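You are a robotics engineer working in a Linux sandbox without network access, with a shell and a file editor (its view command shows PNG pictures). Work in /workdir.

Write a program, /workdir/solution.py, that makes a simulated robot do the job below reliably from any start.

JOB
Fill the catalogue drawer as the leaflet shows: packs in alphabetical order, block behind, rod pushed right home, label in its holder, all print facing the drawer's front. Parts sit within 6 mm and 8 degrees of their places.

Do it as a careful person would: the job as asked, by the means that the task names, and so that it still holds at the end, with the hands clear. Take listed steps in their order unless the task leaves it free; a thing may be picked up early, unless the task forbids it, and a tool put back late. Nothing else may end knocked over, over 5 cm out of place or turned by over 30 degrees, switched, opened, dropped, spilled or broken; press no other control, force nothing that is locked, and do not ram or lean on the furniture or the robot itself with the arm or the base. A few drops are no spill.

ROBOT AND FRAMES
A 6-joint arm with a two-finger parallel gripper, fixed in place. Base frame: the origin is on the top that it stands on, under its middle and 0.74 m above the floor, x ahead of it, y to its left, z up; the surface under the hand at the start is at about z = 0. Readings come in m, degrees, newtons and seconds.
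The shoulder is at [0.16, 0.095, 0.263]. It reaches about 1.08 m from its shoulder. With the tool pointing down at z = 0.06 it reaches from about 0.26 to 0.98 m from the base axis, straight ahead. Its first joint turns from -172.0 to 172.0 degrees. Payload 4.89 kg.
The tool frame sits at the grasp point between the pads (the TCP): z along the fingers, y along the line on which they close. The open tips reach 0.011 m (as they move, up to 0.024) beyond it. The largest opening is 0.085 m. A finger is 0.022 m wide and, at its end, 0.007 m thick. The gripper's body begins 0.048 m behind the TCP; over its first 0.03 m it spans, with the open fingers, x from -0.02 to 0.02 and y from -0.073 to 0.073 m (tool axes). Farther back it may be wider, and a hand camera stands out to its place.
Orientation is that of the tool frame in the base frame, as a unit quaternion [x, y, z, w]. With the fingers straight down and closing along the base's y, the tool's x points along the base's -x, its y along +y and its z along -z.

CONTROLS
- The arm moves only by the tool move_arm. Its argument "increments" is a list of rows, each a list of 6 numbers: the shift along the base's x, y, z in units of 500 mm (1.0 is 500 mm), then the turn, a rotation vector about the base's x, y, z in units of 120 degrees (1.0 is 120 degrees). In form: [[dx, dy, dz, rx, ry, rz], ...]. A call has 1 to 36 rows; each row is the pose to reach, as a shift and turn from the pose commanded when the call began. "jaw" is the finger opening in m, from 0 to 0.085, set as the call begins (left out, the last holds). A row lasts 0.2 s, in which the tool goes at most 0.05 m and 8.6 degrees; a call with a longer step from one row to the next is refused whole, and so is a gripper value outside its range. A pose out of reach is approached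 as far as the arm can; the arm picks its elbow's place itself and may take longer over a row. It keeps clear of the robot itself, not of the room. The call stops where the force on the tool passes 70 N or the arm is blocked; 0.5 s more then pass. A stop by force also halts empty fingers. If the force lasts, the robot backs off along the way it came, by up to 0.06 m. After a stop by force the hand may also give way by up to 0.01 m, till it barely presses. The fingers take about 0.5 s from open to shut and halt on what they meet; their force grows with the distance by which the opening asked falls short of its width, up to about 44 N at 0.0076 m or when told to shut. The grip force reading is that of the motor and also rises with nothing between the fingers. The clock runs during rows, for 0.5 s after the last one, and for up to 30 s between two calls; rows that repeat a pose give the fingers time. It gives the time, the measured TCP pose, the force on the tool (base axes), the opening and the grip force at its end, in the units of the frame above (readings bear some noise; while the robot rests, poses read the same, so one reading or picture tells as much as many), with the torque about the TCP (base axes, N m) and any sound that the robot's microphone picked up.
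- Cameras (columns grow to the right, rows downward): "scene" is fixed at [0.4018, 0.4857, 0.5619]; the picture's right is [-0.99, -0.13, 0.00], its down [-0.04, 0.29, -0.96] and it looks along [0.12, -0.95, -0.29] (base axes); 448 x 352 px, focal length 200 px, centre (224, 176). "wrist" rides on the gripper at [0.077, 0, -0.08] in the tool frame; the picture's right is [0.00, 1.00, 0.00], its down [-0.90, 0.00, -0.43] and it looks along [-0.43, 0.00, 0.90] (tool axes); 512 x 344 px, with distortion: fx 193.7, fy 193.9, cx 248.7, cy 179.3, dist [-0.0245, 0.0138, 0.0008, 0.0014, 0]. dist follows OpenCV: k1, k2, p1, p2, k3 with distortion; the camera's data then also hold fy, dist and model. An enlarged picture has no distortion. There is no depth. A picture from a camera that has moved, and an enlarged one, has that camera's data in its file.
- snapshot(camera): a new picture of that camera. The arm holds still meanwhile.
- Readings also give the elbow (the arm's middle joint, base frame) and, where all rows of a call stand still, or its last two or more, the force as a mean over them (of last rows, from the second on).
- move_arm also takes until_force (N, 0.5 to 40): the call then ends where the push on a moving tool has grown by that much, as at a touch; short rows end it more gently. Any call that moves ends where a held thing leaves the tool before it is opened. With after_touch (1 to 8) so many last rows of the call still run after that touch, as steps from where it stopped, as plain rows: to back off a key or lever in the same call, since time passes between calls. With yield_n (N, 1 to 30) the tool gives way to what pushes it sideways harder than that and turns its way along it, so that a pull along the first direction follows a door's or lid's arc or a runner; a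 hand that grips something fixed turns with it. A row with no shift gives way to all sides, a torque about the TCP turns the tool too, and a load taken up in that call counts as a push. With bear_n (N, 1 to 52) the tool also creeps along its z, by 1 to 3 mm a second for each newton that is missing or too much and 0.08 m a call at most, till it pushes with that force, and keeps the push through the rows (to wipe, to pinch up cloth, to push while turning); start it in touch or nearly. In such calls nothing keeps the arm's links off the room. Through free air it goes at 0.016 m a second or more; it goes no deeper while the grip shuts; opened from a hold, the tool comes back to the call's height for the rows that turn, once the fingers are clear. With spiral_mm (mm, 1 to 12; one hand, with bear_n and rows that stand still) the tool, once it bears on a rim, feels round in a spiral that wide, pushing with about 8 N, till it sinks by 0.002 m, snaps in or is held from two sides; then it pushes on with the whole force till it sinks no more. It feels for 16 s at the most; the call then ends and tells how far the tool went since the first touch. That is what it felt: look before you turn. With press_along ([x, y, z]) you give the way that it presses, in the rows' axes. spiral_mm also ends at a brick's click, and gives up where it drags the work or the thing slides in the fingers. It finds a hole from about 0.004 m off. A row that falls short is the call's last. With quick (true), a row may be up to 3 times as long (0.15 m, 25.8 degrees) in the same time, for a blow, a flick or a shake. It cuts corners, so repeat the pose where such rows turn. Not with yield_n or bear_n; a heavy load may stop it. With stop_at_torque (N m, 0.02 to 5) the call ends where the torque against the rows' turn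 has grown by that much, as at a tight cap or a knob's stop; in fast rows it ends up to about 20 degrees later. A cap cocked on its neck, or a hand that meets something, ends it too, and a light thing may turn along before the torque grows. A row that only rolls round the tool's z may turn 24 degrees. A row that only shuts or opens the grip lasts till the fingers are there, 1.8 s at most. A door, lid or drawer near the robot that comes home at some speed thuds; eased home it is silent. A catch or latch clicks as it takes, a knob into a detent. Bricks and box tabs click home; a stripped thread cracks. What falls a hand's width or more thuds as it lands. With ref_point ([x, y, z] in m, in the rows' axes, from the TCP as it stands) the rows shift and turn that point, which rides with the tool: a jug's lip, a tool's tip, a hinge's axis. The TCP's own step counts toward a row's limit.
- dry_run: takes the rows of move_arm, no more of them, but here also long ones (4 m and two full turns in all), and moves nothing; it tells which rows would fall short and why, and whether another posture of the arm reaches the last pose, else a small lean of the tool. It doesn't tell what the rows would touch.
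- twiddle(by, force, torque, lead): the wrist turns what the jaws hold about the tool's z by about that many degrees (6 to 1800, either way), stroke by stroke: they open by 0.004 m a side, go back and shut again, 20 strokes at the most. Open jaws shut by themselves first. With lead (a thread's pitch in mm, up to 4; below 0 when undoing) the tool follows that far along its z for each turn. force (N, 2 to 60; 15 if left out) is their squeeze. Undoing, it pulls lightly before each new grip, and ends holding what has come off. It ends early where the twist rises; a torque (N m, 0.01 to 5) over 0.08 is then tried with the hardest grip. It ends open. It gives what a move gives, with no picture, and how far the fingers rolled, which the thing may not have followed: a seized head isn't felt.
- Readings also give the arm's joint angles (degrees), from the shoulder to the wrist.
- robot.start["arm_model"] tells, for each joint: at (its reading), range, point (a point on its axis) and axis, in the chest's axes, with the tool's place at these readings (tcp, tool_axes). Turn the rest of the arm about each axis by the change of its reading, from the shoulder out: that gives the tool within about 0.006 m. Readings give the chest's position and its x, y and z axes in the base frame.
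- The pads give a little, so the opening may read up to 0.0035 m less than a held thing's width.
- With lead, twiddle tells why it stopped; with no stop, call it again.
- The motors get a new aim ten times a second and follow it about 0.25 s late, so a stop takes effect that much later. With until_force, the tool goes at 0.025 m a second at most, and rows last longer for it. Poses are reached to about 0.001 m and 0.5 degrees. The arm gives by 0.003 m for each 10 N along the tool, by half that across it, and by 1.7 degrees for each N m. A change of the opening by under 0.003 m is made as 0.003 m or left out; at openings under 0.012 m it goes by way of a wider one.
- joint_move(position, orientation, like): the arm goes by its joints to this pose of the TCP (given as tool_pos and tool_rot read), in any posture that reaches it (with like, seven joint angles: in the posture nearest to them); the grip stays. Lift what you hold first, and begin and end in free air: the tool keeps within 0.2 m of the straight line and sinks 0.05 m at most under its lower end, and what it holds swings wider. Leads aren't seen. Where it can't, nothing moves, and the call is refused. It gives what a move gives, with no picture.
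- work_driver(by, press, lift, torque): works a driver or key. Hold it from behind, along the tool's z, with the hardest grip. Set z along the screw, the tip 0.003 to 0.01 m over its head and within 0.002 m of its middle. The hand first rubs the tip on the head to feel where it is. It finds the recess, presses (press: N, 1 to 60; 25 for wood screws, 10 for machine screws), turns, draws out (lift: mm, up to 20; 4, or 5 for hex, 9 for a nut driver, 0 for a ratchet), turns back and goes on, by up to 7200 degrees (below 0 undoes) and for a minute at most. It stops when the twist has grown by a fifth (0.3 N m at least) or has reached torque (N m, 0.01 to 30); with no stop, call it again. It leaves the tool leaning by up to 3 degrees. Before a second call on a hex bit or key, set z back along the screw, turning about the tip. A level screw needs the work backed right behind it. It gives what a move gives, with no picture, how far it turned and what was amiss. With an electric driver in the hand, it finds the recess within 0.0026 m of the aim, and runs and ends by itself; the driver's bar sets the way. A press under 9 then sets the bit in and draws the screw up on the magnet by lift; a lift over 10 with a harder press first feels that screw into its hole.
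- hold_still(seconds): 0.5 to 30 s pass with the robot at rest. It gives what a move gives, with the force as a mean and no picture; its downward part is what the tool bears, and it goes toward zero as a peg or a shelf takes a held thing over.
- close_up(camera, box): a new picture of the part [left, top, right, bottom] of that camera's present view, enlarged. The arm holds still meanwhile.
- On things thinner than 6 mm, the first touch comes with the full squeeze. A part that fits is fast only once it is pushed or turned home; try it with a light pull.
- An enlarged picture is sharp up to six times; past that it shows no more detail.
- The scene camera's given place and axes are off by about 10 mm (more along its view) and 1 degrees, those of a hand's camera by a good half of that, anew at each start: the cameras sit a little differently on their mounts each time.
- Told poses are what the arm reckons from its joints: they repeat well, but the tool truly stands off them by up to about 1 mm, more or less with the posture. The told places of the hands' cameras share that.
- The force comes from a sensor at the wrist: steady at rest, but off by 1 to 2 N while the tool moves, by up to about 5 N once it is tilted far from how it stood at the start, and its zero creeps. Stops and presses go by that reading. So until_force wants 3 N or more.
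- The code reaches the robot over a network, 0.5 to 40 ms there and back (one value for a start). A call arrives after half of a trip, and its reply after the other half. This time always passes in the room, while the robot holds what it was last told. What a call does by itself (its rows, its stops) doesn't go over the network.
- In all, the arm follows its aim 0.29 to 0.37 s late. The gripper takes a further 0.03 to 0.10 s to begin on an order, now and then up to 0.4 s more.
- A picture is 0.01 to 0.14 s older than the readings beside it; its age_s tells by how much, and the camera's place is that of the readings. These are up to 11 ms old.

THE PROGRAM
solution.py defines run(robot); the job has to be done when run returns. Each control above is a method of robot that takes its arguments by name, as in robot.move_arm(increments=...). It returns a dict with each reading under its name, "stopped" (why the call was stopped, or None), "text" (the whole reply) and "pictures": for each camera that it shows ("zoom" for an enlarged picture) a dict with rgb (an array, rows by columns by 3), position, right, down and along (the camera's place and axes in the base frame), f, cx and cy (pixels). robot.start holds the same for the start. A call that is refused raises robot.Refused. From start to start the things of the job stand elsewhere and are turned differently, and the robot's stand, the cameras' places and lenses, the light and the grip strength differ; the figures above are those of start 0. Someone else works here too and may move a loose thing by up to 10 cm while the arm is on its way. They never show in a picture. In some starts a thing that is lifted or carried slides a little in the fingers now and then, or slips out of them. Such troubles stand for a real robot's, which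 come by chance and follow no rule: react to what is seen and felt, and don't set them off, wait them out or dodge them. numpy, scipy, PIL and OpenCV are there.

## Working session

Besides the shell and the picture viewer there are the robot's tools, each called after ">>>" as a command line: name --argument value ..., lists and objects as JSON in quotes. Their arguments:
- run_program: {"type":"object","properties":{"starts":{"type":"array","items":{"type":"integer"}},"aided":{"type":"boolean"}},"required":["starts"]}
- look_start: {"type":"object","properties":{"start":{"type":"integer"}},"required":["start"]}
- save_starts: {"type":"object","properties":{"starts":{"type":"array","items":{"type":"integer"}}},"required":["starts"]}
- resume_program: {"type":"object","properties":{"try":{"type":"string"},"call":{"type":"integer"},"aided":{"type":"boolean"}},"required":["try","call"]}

Start 0 reads:
clock: 0.0
tool_pos: [0.5051, -0.2741, 0.2933]
tool_rot: [0.0, 1.0, 0.0, 0.0]
force: [0.0, 0.0, 0.0]
moment: [0.0, 0.0, 0.0]
finger_gap: 0.0851
grasp_force: 0.1
joint angles: [-46.5, 5.9, 0.0, 106.7, 112.6, 90.0, -46.5]
elbow: [0.0949, -0.0268, 0.6859]
chest position: [0.0002, 0.0001, 0.263]
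chest axes: [[1.0, 0.0, 0.0], [0.0, 1.0, 0.0], [0.0, 0.0, 1.0]]
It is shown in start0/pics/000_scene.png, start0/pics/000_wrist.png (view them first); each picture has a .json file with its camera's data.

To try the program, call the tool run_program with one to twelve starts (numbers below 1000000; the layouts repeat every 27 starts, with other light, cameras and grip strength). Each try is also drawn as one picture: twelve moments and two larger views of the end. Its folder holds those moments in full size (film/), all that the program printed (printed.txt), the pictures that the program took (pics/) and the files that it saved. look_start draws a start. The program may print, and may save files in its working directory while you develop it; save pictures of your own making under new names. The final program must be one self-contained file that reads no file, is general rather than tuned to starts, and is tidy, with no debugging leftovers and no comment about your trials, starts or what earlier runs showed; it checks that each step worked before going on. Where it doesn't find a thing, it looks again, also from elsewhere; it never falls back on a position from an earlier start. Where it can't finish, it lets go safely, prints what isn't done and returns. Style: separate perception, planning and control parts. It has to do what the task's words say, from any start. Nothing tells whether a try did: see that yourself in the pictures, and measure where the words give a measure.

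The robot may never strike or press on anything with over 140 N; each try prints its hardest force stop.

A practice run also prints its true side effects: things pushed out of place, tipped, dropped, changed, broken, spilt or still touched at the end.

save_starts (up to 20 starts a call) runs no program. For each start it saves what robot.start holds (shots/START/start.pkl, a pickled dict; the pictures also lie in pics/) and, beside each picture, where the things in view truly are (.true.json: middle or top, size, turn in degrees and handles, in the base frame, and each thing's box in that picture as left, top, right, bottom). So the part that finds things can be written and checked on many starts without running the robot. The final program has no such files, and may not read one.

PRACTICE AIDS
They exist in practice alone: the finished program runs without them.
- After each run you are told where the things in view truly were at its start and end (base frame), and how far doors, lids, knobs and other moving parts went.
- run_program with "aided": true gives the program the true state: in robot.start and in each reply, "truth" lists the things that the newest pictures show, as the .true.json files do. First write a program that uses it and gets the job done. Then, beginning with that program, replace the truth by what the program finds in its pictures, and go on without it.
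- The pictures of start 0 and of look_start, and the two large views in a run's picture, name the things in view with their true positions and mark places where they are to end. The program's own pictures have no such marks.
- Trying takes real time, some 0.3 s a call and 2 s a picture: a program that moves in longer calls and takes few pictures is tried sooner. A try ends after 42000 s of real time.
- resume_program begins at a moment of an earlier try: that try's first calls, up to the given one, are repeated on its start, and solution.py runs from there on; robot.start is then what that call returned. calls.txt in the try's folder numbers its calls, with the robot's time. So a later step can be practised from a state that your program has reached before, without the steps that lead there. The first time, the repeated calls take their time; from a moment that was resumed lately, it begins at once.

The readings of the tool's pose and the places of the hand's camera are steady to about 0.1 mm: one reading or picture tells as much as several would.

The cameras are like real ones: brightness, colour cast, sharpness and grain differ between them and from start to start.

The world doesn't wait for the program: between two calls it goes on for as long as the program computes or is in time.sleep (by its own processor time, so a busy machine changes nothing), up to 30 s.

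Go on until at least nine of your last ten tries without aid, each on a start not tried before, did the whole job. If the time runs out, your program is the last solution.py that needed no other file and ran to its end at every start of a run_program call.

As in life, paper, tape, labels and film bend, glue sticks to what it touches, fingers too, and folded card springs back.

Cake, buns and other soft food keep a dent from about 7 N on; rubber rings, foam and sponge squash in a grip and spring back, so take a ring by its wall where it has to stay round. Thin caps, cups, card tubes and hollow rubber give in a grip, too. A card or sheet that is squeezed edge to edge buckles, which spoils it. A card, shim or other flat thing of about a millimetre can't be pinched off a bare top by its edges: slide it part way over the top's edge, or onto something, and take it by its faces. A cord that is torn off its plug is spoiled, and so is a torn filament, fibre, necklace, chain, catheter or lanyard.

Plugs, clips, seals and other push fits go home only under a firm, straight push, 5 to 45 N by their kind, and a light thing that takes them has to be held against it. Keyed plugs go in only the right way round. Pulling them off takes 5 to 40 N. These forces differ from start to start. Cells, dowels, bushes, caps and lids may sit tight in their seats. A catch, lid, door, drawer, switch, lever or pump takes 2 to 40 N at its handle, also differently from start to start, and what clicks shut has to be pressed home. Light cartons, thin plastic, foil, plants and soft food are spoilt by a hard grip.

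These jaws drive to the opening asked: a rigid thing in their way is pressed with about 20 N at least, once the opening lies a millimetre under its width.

```bash
cd /workdir; ls -laR . | head -50; cat start0/pics/*.json; nproc; free -g
```

```text
.:
total 16
drwxr-xr-x  4 agent agent 4096 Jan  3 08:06 .
drwxr-xr-x 22 root  root  4096 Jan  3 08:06 ..
drwxr-xr-x  2 agent agent 4096 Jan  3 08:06 pics
drwxr-xr-x  3 agent agent 4096 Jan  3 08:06 start0

./pics:
total 8
drwxr-xr-x 2 agent agent 4096 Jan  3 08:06 .
drwxr-xr-x 4 agent agent 4096 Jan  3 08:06 ..

./start0:
total 12
drwxr-xr-x 3 agent agent 4096 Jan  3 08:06 .
drwxr-xr-x 4 agent agent 4096 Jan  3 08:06 ..
drwxr-xr-x 2 agent agent 4096 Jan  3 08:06 pics

./start0/pics:
total 516
drwxr-xr-x 2 agent agent   4096 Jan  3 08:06 .
drwxr-xr-x 3 agent agent   4096 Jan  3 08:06 ..
-rw-r--r-- 1 agent agent    198 Jan  1  1970 000_scene.json
-rw-r--r-- 1 agent agent 269102 Jan  1  1970 000_scene.png
-rw-r--r-- 1 agent agent    274 Jan  1  1970 000_wrist.json
-rw-r--r-- 1 agent agent 240938 Jan  1  1970 000_wrist.png
{"position": [0.4018, 0.4857, 0.5619], "right": [-0.9916, -0.1293, 0.0], "down": [-0.0379, 0.2907, -0.9561], "along": [0.1236, -0.948, -0.2931], "f": 200.3, "cx": 224.0, "cy": 176.0, "age_s": 0.048}{"position": [0.4277, -0.2732, 0.3738], "right": [-0.0003, 1.0, 0.0013], "down": [0.9027, -0.0003, 0.4302], "along": [0.4302, 0.0013, -0.9027], "f": 193.7, "cx": 248.7, "cy": 179.3, "fy": 193.9, "dist": [-0.0245, 0.0138, 0.0008, 0.0014, 0], "model": "radial", "age_s": 0.05}2
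               total        used        free      shared  buff/cache   available
Mem:               3           0           3           0           0           3
Swap:              0           0           0
```

View /workdir/start0/pics/000_scene.png

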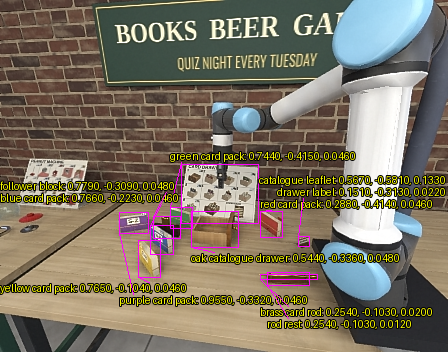

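View /workdir/start0/pics/000_wrist.png

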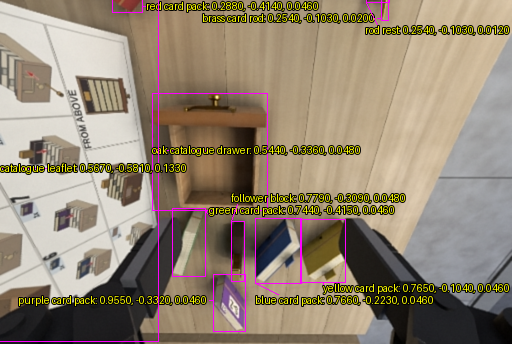

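>>> save_starts --starts '[0,1,2,3,4,5,6,7,8,9,10,11,12,13]'

```text
shots/0: start.pkl, pics/000_scene.true.json, pics/000_wrist.true.json
shots/1: start.pkl, pics/000_scene.true.json, pics/000_wrist.true.json
shots/2: start.pkl, pics/000_scene.true.json, pics/000_wrist.true.json
shots/3: start.pkl, pics/000_scene.true.json, pics/000_wrist.true.json
shots/4: start.pkl, pics/000_scene.true.json, pics/000_wrist.true.json
shots/5: start.pkl, pics/000_scene.true.json, pics/000_wrist.true.json
shots/6: start.pkl, pics/000_scene.true.json, pics/000_wrist.true.json
shots/7: start.pkl, pics/000_scene.true.json, pics/000_wrist.true.json
shots/8: start.pkl, pics/000_scene.true.json, pics/000_wrist.true.json
shots/9: start.pkl, pics/000_scene.true.json, pics/000_wrist.true.json
shots/10: start.pkl, pics/000_scene.true.json, pics/000_wrist.true.json
shots/11: start.pkl, pics/000_scene.true.json, pics/000_wrist.true.json
shots/12: start.pkl, pics/000_scene.true.json, pics/000_wrist.true.json
shots/13: start.pkl, pics/000_scene.true.json, pics/000_wrist.true.json
```

>>> look_start --start 0

```text
clock: 0.0
tool_pos: [0.5051, -0.2741, 0.2933]
tool_rot: [0.0, 1.0, 0.0, 0.0]
force: [0.0, 0.0, 0.0]
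moment: [0.0, 0.0, 0.0]
finger_gap: 0.0851
grasp_force: 0.1
joint angles: [-46.5, 5.9, 0.0, 106.7, 112.6, 90.0, -46.5]
elbow: [0.0949, -0.0268, 0.6859]
chest position: [0.0002, 0.0001, 0.263]
chest axes: [[1.0, 0.0, 0.0], [0.0, 1.0, 0.0], [0.0, 0.0, 1.0]]
pictures: runs/002_start0/pics/000_scene.png, runs/002_start0/pics/000_wrist.png
```

```bash
cd /workdir; cat shots/0/pics/000_scene.true.json; echo; cat shots/0/pics/000_wrist.true.json; python3 -c "
import pickle
d=pickle.load(open('shots/0/start.pkl','rb'))
for k,v in d.items():
    if k!='pictures': print(k,v)
    else:
        for c,p in v.items(): print(c,{a:(b if a!='rgb' else b.shape) for a,b in p.items()})
"; python3 -V; pip list 2>/dev/null; fc-list | head; which gcc tesseract
```

```text
{"time_s": 0.0, "things": [{"name": "oak catalogue drawer", "centre": [0.544, -0.336, 0.048], "size": [0.152, 0.199, 0.096], "yaw": -92.0, "tilt": 0, "foot_top_z": [0.0, 0.096], "box": [191, 211, 238, 247]}, {"name": "red card pack", "centre": [0.288, -0.414, 0.046], "size": [0.125, 0.024, 0.092], "yaw": -53.0, "tilt": 0, "foot_top_z": [0.0, 0.092], "box": [260, 211, 282, 237]}, {"name": "yellow card pack", "centre": [0.765, -0.104, 0.046], "size": [0.125, 0.024, 0.092], "yaw": 139.0, "tilt": 0, "foot_top_z": [0.0, 0.092], "box": [138, 240, 160, 277]}, {"name": "green card pack", "centre": [0.744, -0.415, 0.046], "size": [0.125, 0.024, 0.092], "yaw": -21.0, "tilt": 0, "foot_top_z": [0.0, 0.092], "box": [170, 207, 192, 228]}, {"name": "blue card pack", "centre": [0.766, -0.223, 0.046], "size": [0.125, 0.024, 0.092], "yaw": 147.0, "tilt": 0, "foot_top_z": [0.0, 0.092], "box": [150, 225, 173, 254]}, {"name": "purple card pack", "centre": [0.955, -0.332, 0.046], "size": [0.125, 0.024, 0.092], "yaw": -156.0, "tilt": 0, "foot_top_z":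 [0.0, 0.092], "box": [119, 212, 148, 233]}, {"name": "follower block", "centre": [0.779, -0.309, 0.048], "size": [0.125, 0.024, 0.096], "yaw": 177.0, "tilt": 0, "foot_top_z": [0.0, 0.096], "box": [153, 216, 180, 238]}, {"name": "brass card rod", "centre": [0.254, -0.103, 0.02], "size": [0.016, 0.193, 0.016], "yaw": -85.0, "tilt": 0, "foot_top_z": [0.012, 0.028], "box": [260, 274, 317, 279]}, {"name": "drawer label", "centre": [0.151, -0.313, 0.022], "size": [0.058, 0.002, 0.032], "yaw": -149.0, "tilt": 0, "foot_top_z": [0.006, 0.038], "box": [298, 236, 309, 246]}, {"name": "catalogue leaflet", "centre": [0.567, -0.581, 0.133], "size": [0.42, 0.193, 0.265], "yaw": 176.0, "tilt": 0, "foot_top_z": [0.0, 0.265], "box": [181, 164, 258, 223]}, {"name": "rod rest", "centre": [0.254, -0.103, 0.012], "size": [0.14, 0.034, 0.023], "yaw": -175.0, "tilt": 0, "foot_top_z": [0.0, 0.023], "box": [267, 272, 309, 285]}]}
{"time_s": 0.0, "things": [{"name": "oak catalogue drawer", "centre": [0.544, -0.336, 0.048], "size": [0.152, 0.199, 0.096], "yaw": -92.0, "tilt": 0, "foot_top_z": [0.0, 0.096], "box": [152, 93, 267, 210]}, {"name": "red card pack", "centre": [0.288, -0.414, 0.046], "size": [0.125, 0.024, 0.092], "yaw": -53.0, "tilt": 0, "foot_top_z": [0.0, 0.092], "box": [112, -1, 142, 12]}, {"name": "yellow card pack", "centre": [0.765, -0.104, 0.046], "size": [0.125, 0.024, 0.092], "yaw": 139.0, "tilt": 0, "foot_top_z": [0.0, 0.092], "box": [300, 219, 345, 282]}, {"name": "green card pack", "centre": [0.744, -0.415, 0.046], "size": [0.125, 0.024, 0.092], "yaw": -21.0, "tilt": 0, "foot_top_z": [0.0, 0.092], "box": [172, 208, 205, 276]}, {"name": "blue card pack", "centre": [0.766, -0.223, 0.046], "size": [0.125, 0.024, 0.092], "yaw": 147.0, "tilt": 0, "foot_top_z": [0.0, 0.092], "box":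 [255, 218, 301, 283]}, {"name": "purple card pack", "centre": [0.955, -0.332, 0.046], "size": [0.125, 0.024, 0.092], "yaw": -156.0, "tilt": 0, "foot_top_z": [0.0, 0.092], "box": [213, 274, 245, 331]}, {"name": "follower block", "centre": [0.779, -0.309, 0.048], "size": [0.125, 0.024, 0.096], "yaw": 177.0, "tilt": 0, "foot_top_z": [0.0, 0.096], "box": [231, 221, 244, 281]}, {"name": "brass card rod", "centre": [0.254, -0.103, 0.02], "size": [0.016, 0.193, 0.016], "yaw": -85.0, "tilt": 0, "foot_top_z": [0.012, 0.028], "box": [381, -1, 388, 20]}, {"name": "drawer label", "centre": [0.151, -0.313, 0.022], "size": [0.058, 0.002, 0.032], "yaw": -149.0, "tilt": 0, "foot_top_z": [0.006, 0.038]}, {"name": "catalogue leaflet", "centre": [0.567, -0.581, 0.133], "size": [0.42, 0.193, 0.265], "yaw": 176.0, "tilt": 0, "foot_top_z": [0.0, 0.265], "box": [-29, -8, 158, 341]}, {"name": "rod rest", "centre": [0.254, -0.103, 0.012], "size": [0.14, 0.034, 0.023], "yaw": -175.0, "tilt": 0, "foot_top_z": [0.0, 0.023], "box": [366, -1, 389, 2]}]}stopped None
text clock: 0.0
tool_pos: [0.5051, -0.2741, 0.2933]
tool_rot: [0.0, 1.0, 0.0, 0.0]
force: [0.0, 0.0, 0.0]
moment: [0.0, 0.0, 0.0]
finger_gap: 0.0851
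grasp_force: 0.1
joint angles: [-46.5, 5.9, 0.0, 106.7, 112.6, 90.0, -46.5]
elbow: [0.0949, -0.0268, 0.6859]
chest position: [0.0002, 0.0001, 0.263]
chest axes: [[1.0, 0.0, 0.0], [0.0, 1.0, 0.0], [0.0, 0.0, 1.0]]
clock 0.0
tool_pos [0.5051, -0.2741, 0.2933]
tool_rot [0.0, 1.0, 0.0, 0.0]
force [0.0, 0.0, 0.0]
moment [0.0, 0.0, 0.0]
finger_gap 0.0851
grasp_force 0.1
joint angles [-46.5, 5.9, 0.0, 106.7, 112.6, 90.0, -46.5]
elbow [0.0949, -0.0268, 0.6859]
chest position [0.0002, 0.0001, 0.263]
chest axes [[1.0, 0.0, 0.0], [0.0, 1.0, 0.0], [0.0, 0.0, 1.0]]
scene {'position': array([0.4018, 0.4857, 0.5619]), 'right': array([-0.9916, -0.1293,  0.    ]), 'down': array([-0.0379,  0.2907, -0.9561]), 'along': array([ 0.1236, -0.948 , -0.2931]), 'f': 200.3, 'cx': 224.0, 'cy': 176.0, 'age_s': 0.048, 'rgb': (352, 448, 3)}
wrist {'position': array([ 0.4277, -0.2732,  0.3738]), 'right': array([-3.0e-04,  1.0e+00,  1.3e-03]), 'down': array([ 9.027e-01, -3.000e-04,  4.302e-01]), 'along': array([ 0.4302,  0.0013, -0.9027]), 'f': 193.7, 'cx': 248.7, 'cy': 179.3, 'fy': 193.9, 'dist': array([-0.0245,  0.0138,  0.0008,  0.0014,  0.    ]), 'model': 'radial', 'age_s': 0.05, 'rgb': (344, 512, 3)}
arm_model {'at': [-46.48, 5.85, 0.0, 106.72, 112.57, 90.0, -46.49], 'range': [[-170.0, 170.0], [-95.0, 112.0], [0.0, 0.0], [2.0, 164.0], [-66.0, 273.0], [-170.0, 170.0], [-175.0, 175.0]], 'point': [[0.06, 0.0, 0.0], [0.1601, 0.095, 0.0], [0.1601, 0.095, 0.0], [0.0949, -0.0266, 0.4228], [0.3442, -0.2891, 0.2724], [0.4363, -0.2016, 0.2724], [0.5051, -0.2742, 0.1724]], 'axis': [[0.0, 0.0, 1.0], [0.7251, 0.6886, 0.0], [0.0, 0.0, 0.0], [0.7251, 0.6886, 0.0], [-0.7251, -0.6886, 0.0], [-0.6886, 0.7251, 0.0], [0.0, 0.0, -1.0]], 'slides': [False, False, False, False, False, False, False], 'tcp': [0.5051, -0.2742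, 0.0303], 'tool_axes': [[-1.0, -0.0001, 0.0], [-0.0001, 1.0, 0.0], [0.0, 0.0, -1.0]]}
Python 3.13.15bash: fc-list: command not found
which: no gcc in (/usr/local/sbin:/usr/local/bin:/usr/sbin:/usr/bin:/sbin:/bin)
which: no tesseract in (/usr/local/sbin:/usr/local/bin:/usr/sbin:/usr/bin:/sbin:/bin)
```

>>> save_starts --starts '[14,15,16,17,18,19,20,21,22,23,24,25,26]'

```text
shots/14: start.pkl, pics/000_scene.true.json, pics/000_wrist.true.json
shots/15: start.pkl, pics/000_scene.true.json, pics/000_wrist.true.json
shots/16: start.pkl, pics/000_scene.true.json, pics/000_wrist.true.json
shots/17: start.pkl, pics/000_scene.true.json, pics/000_wrist.true.json
shots/18: start.pkl, pics/000_scene.true.json, pics/000_wrist.true.json
shots/19: start.pkl, pics/000_scene.true.json, pics/000_wrist.true.json
shots/20: start.pkl, pics/000_scene.true.json, pics/000_wrist.true.json
shots/21: start.pkl, pics/000_scene.true.json, pics/000_wrist.true.json
shots/22: start.pkl, pics/000_scene.true.json, pics/000_wrist.true.json
shots/23: start.pkl, pics/000_scene.true.json, pics/000_wrist.true.json
shots/24: start.pkl, pics/000_scene.true.json, pics/000_wrist.true.json
shots/25: start.pkl, pics/000_scene.true.json, pics/000_wrist.true.json
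shots/26: start.pkl, pics/000_scene.true.json, pics/000_wrist.true.json
```

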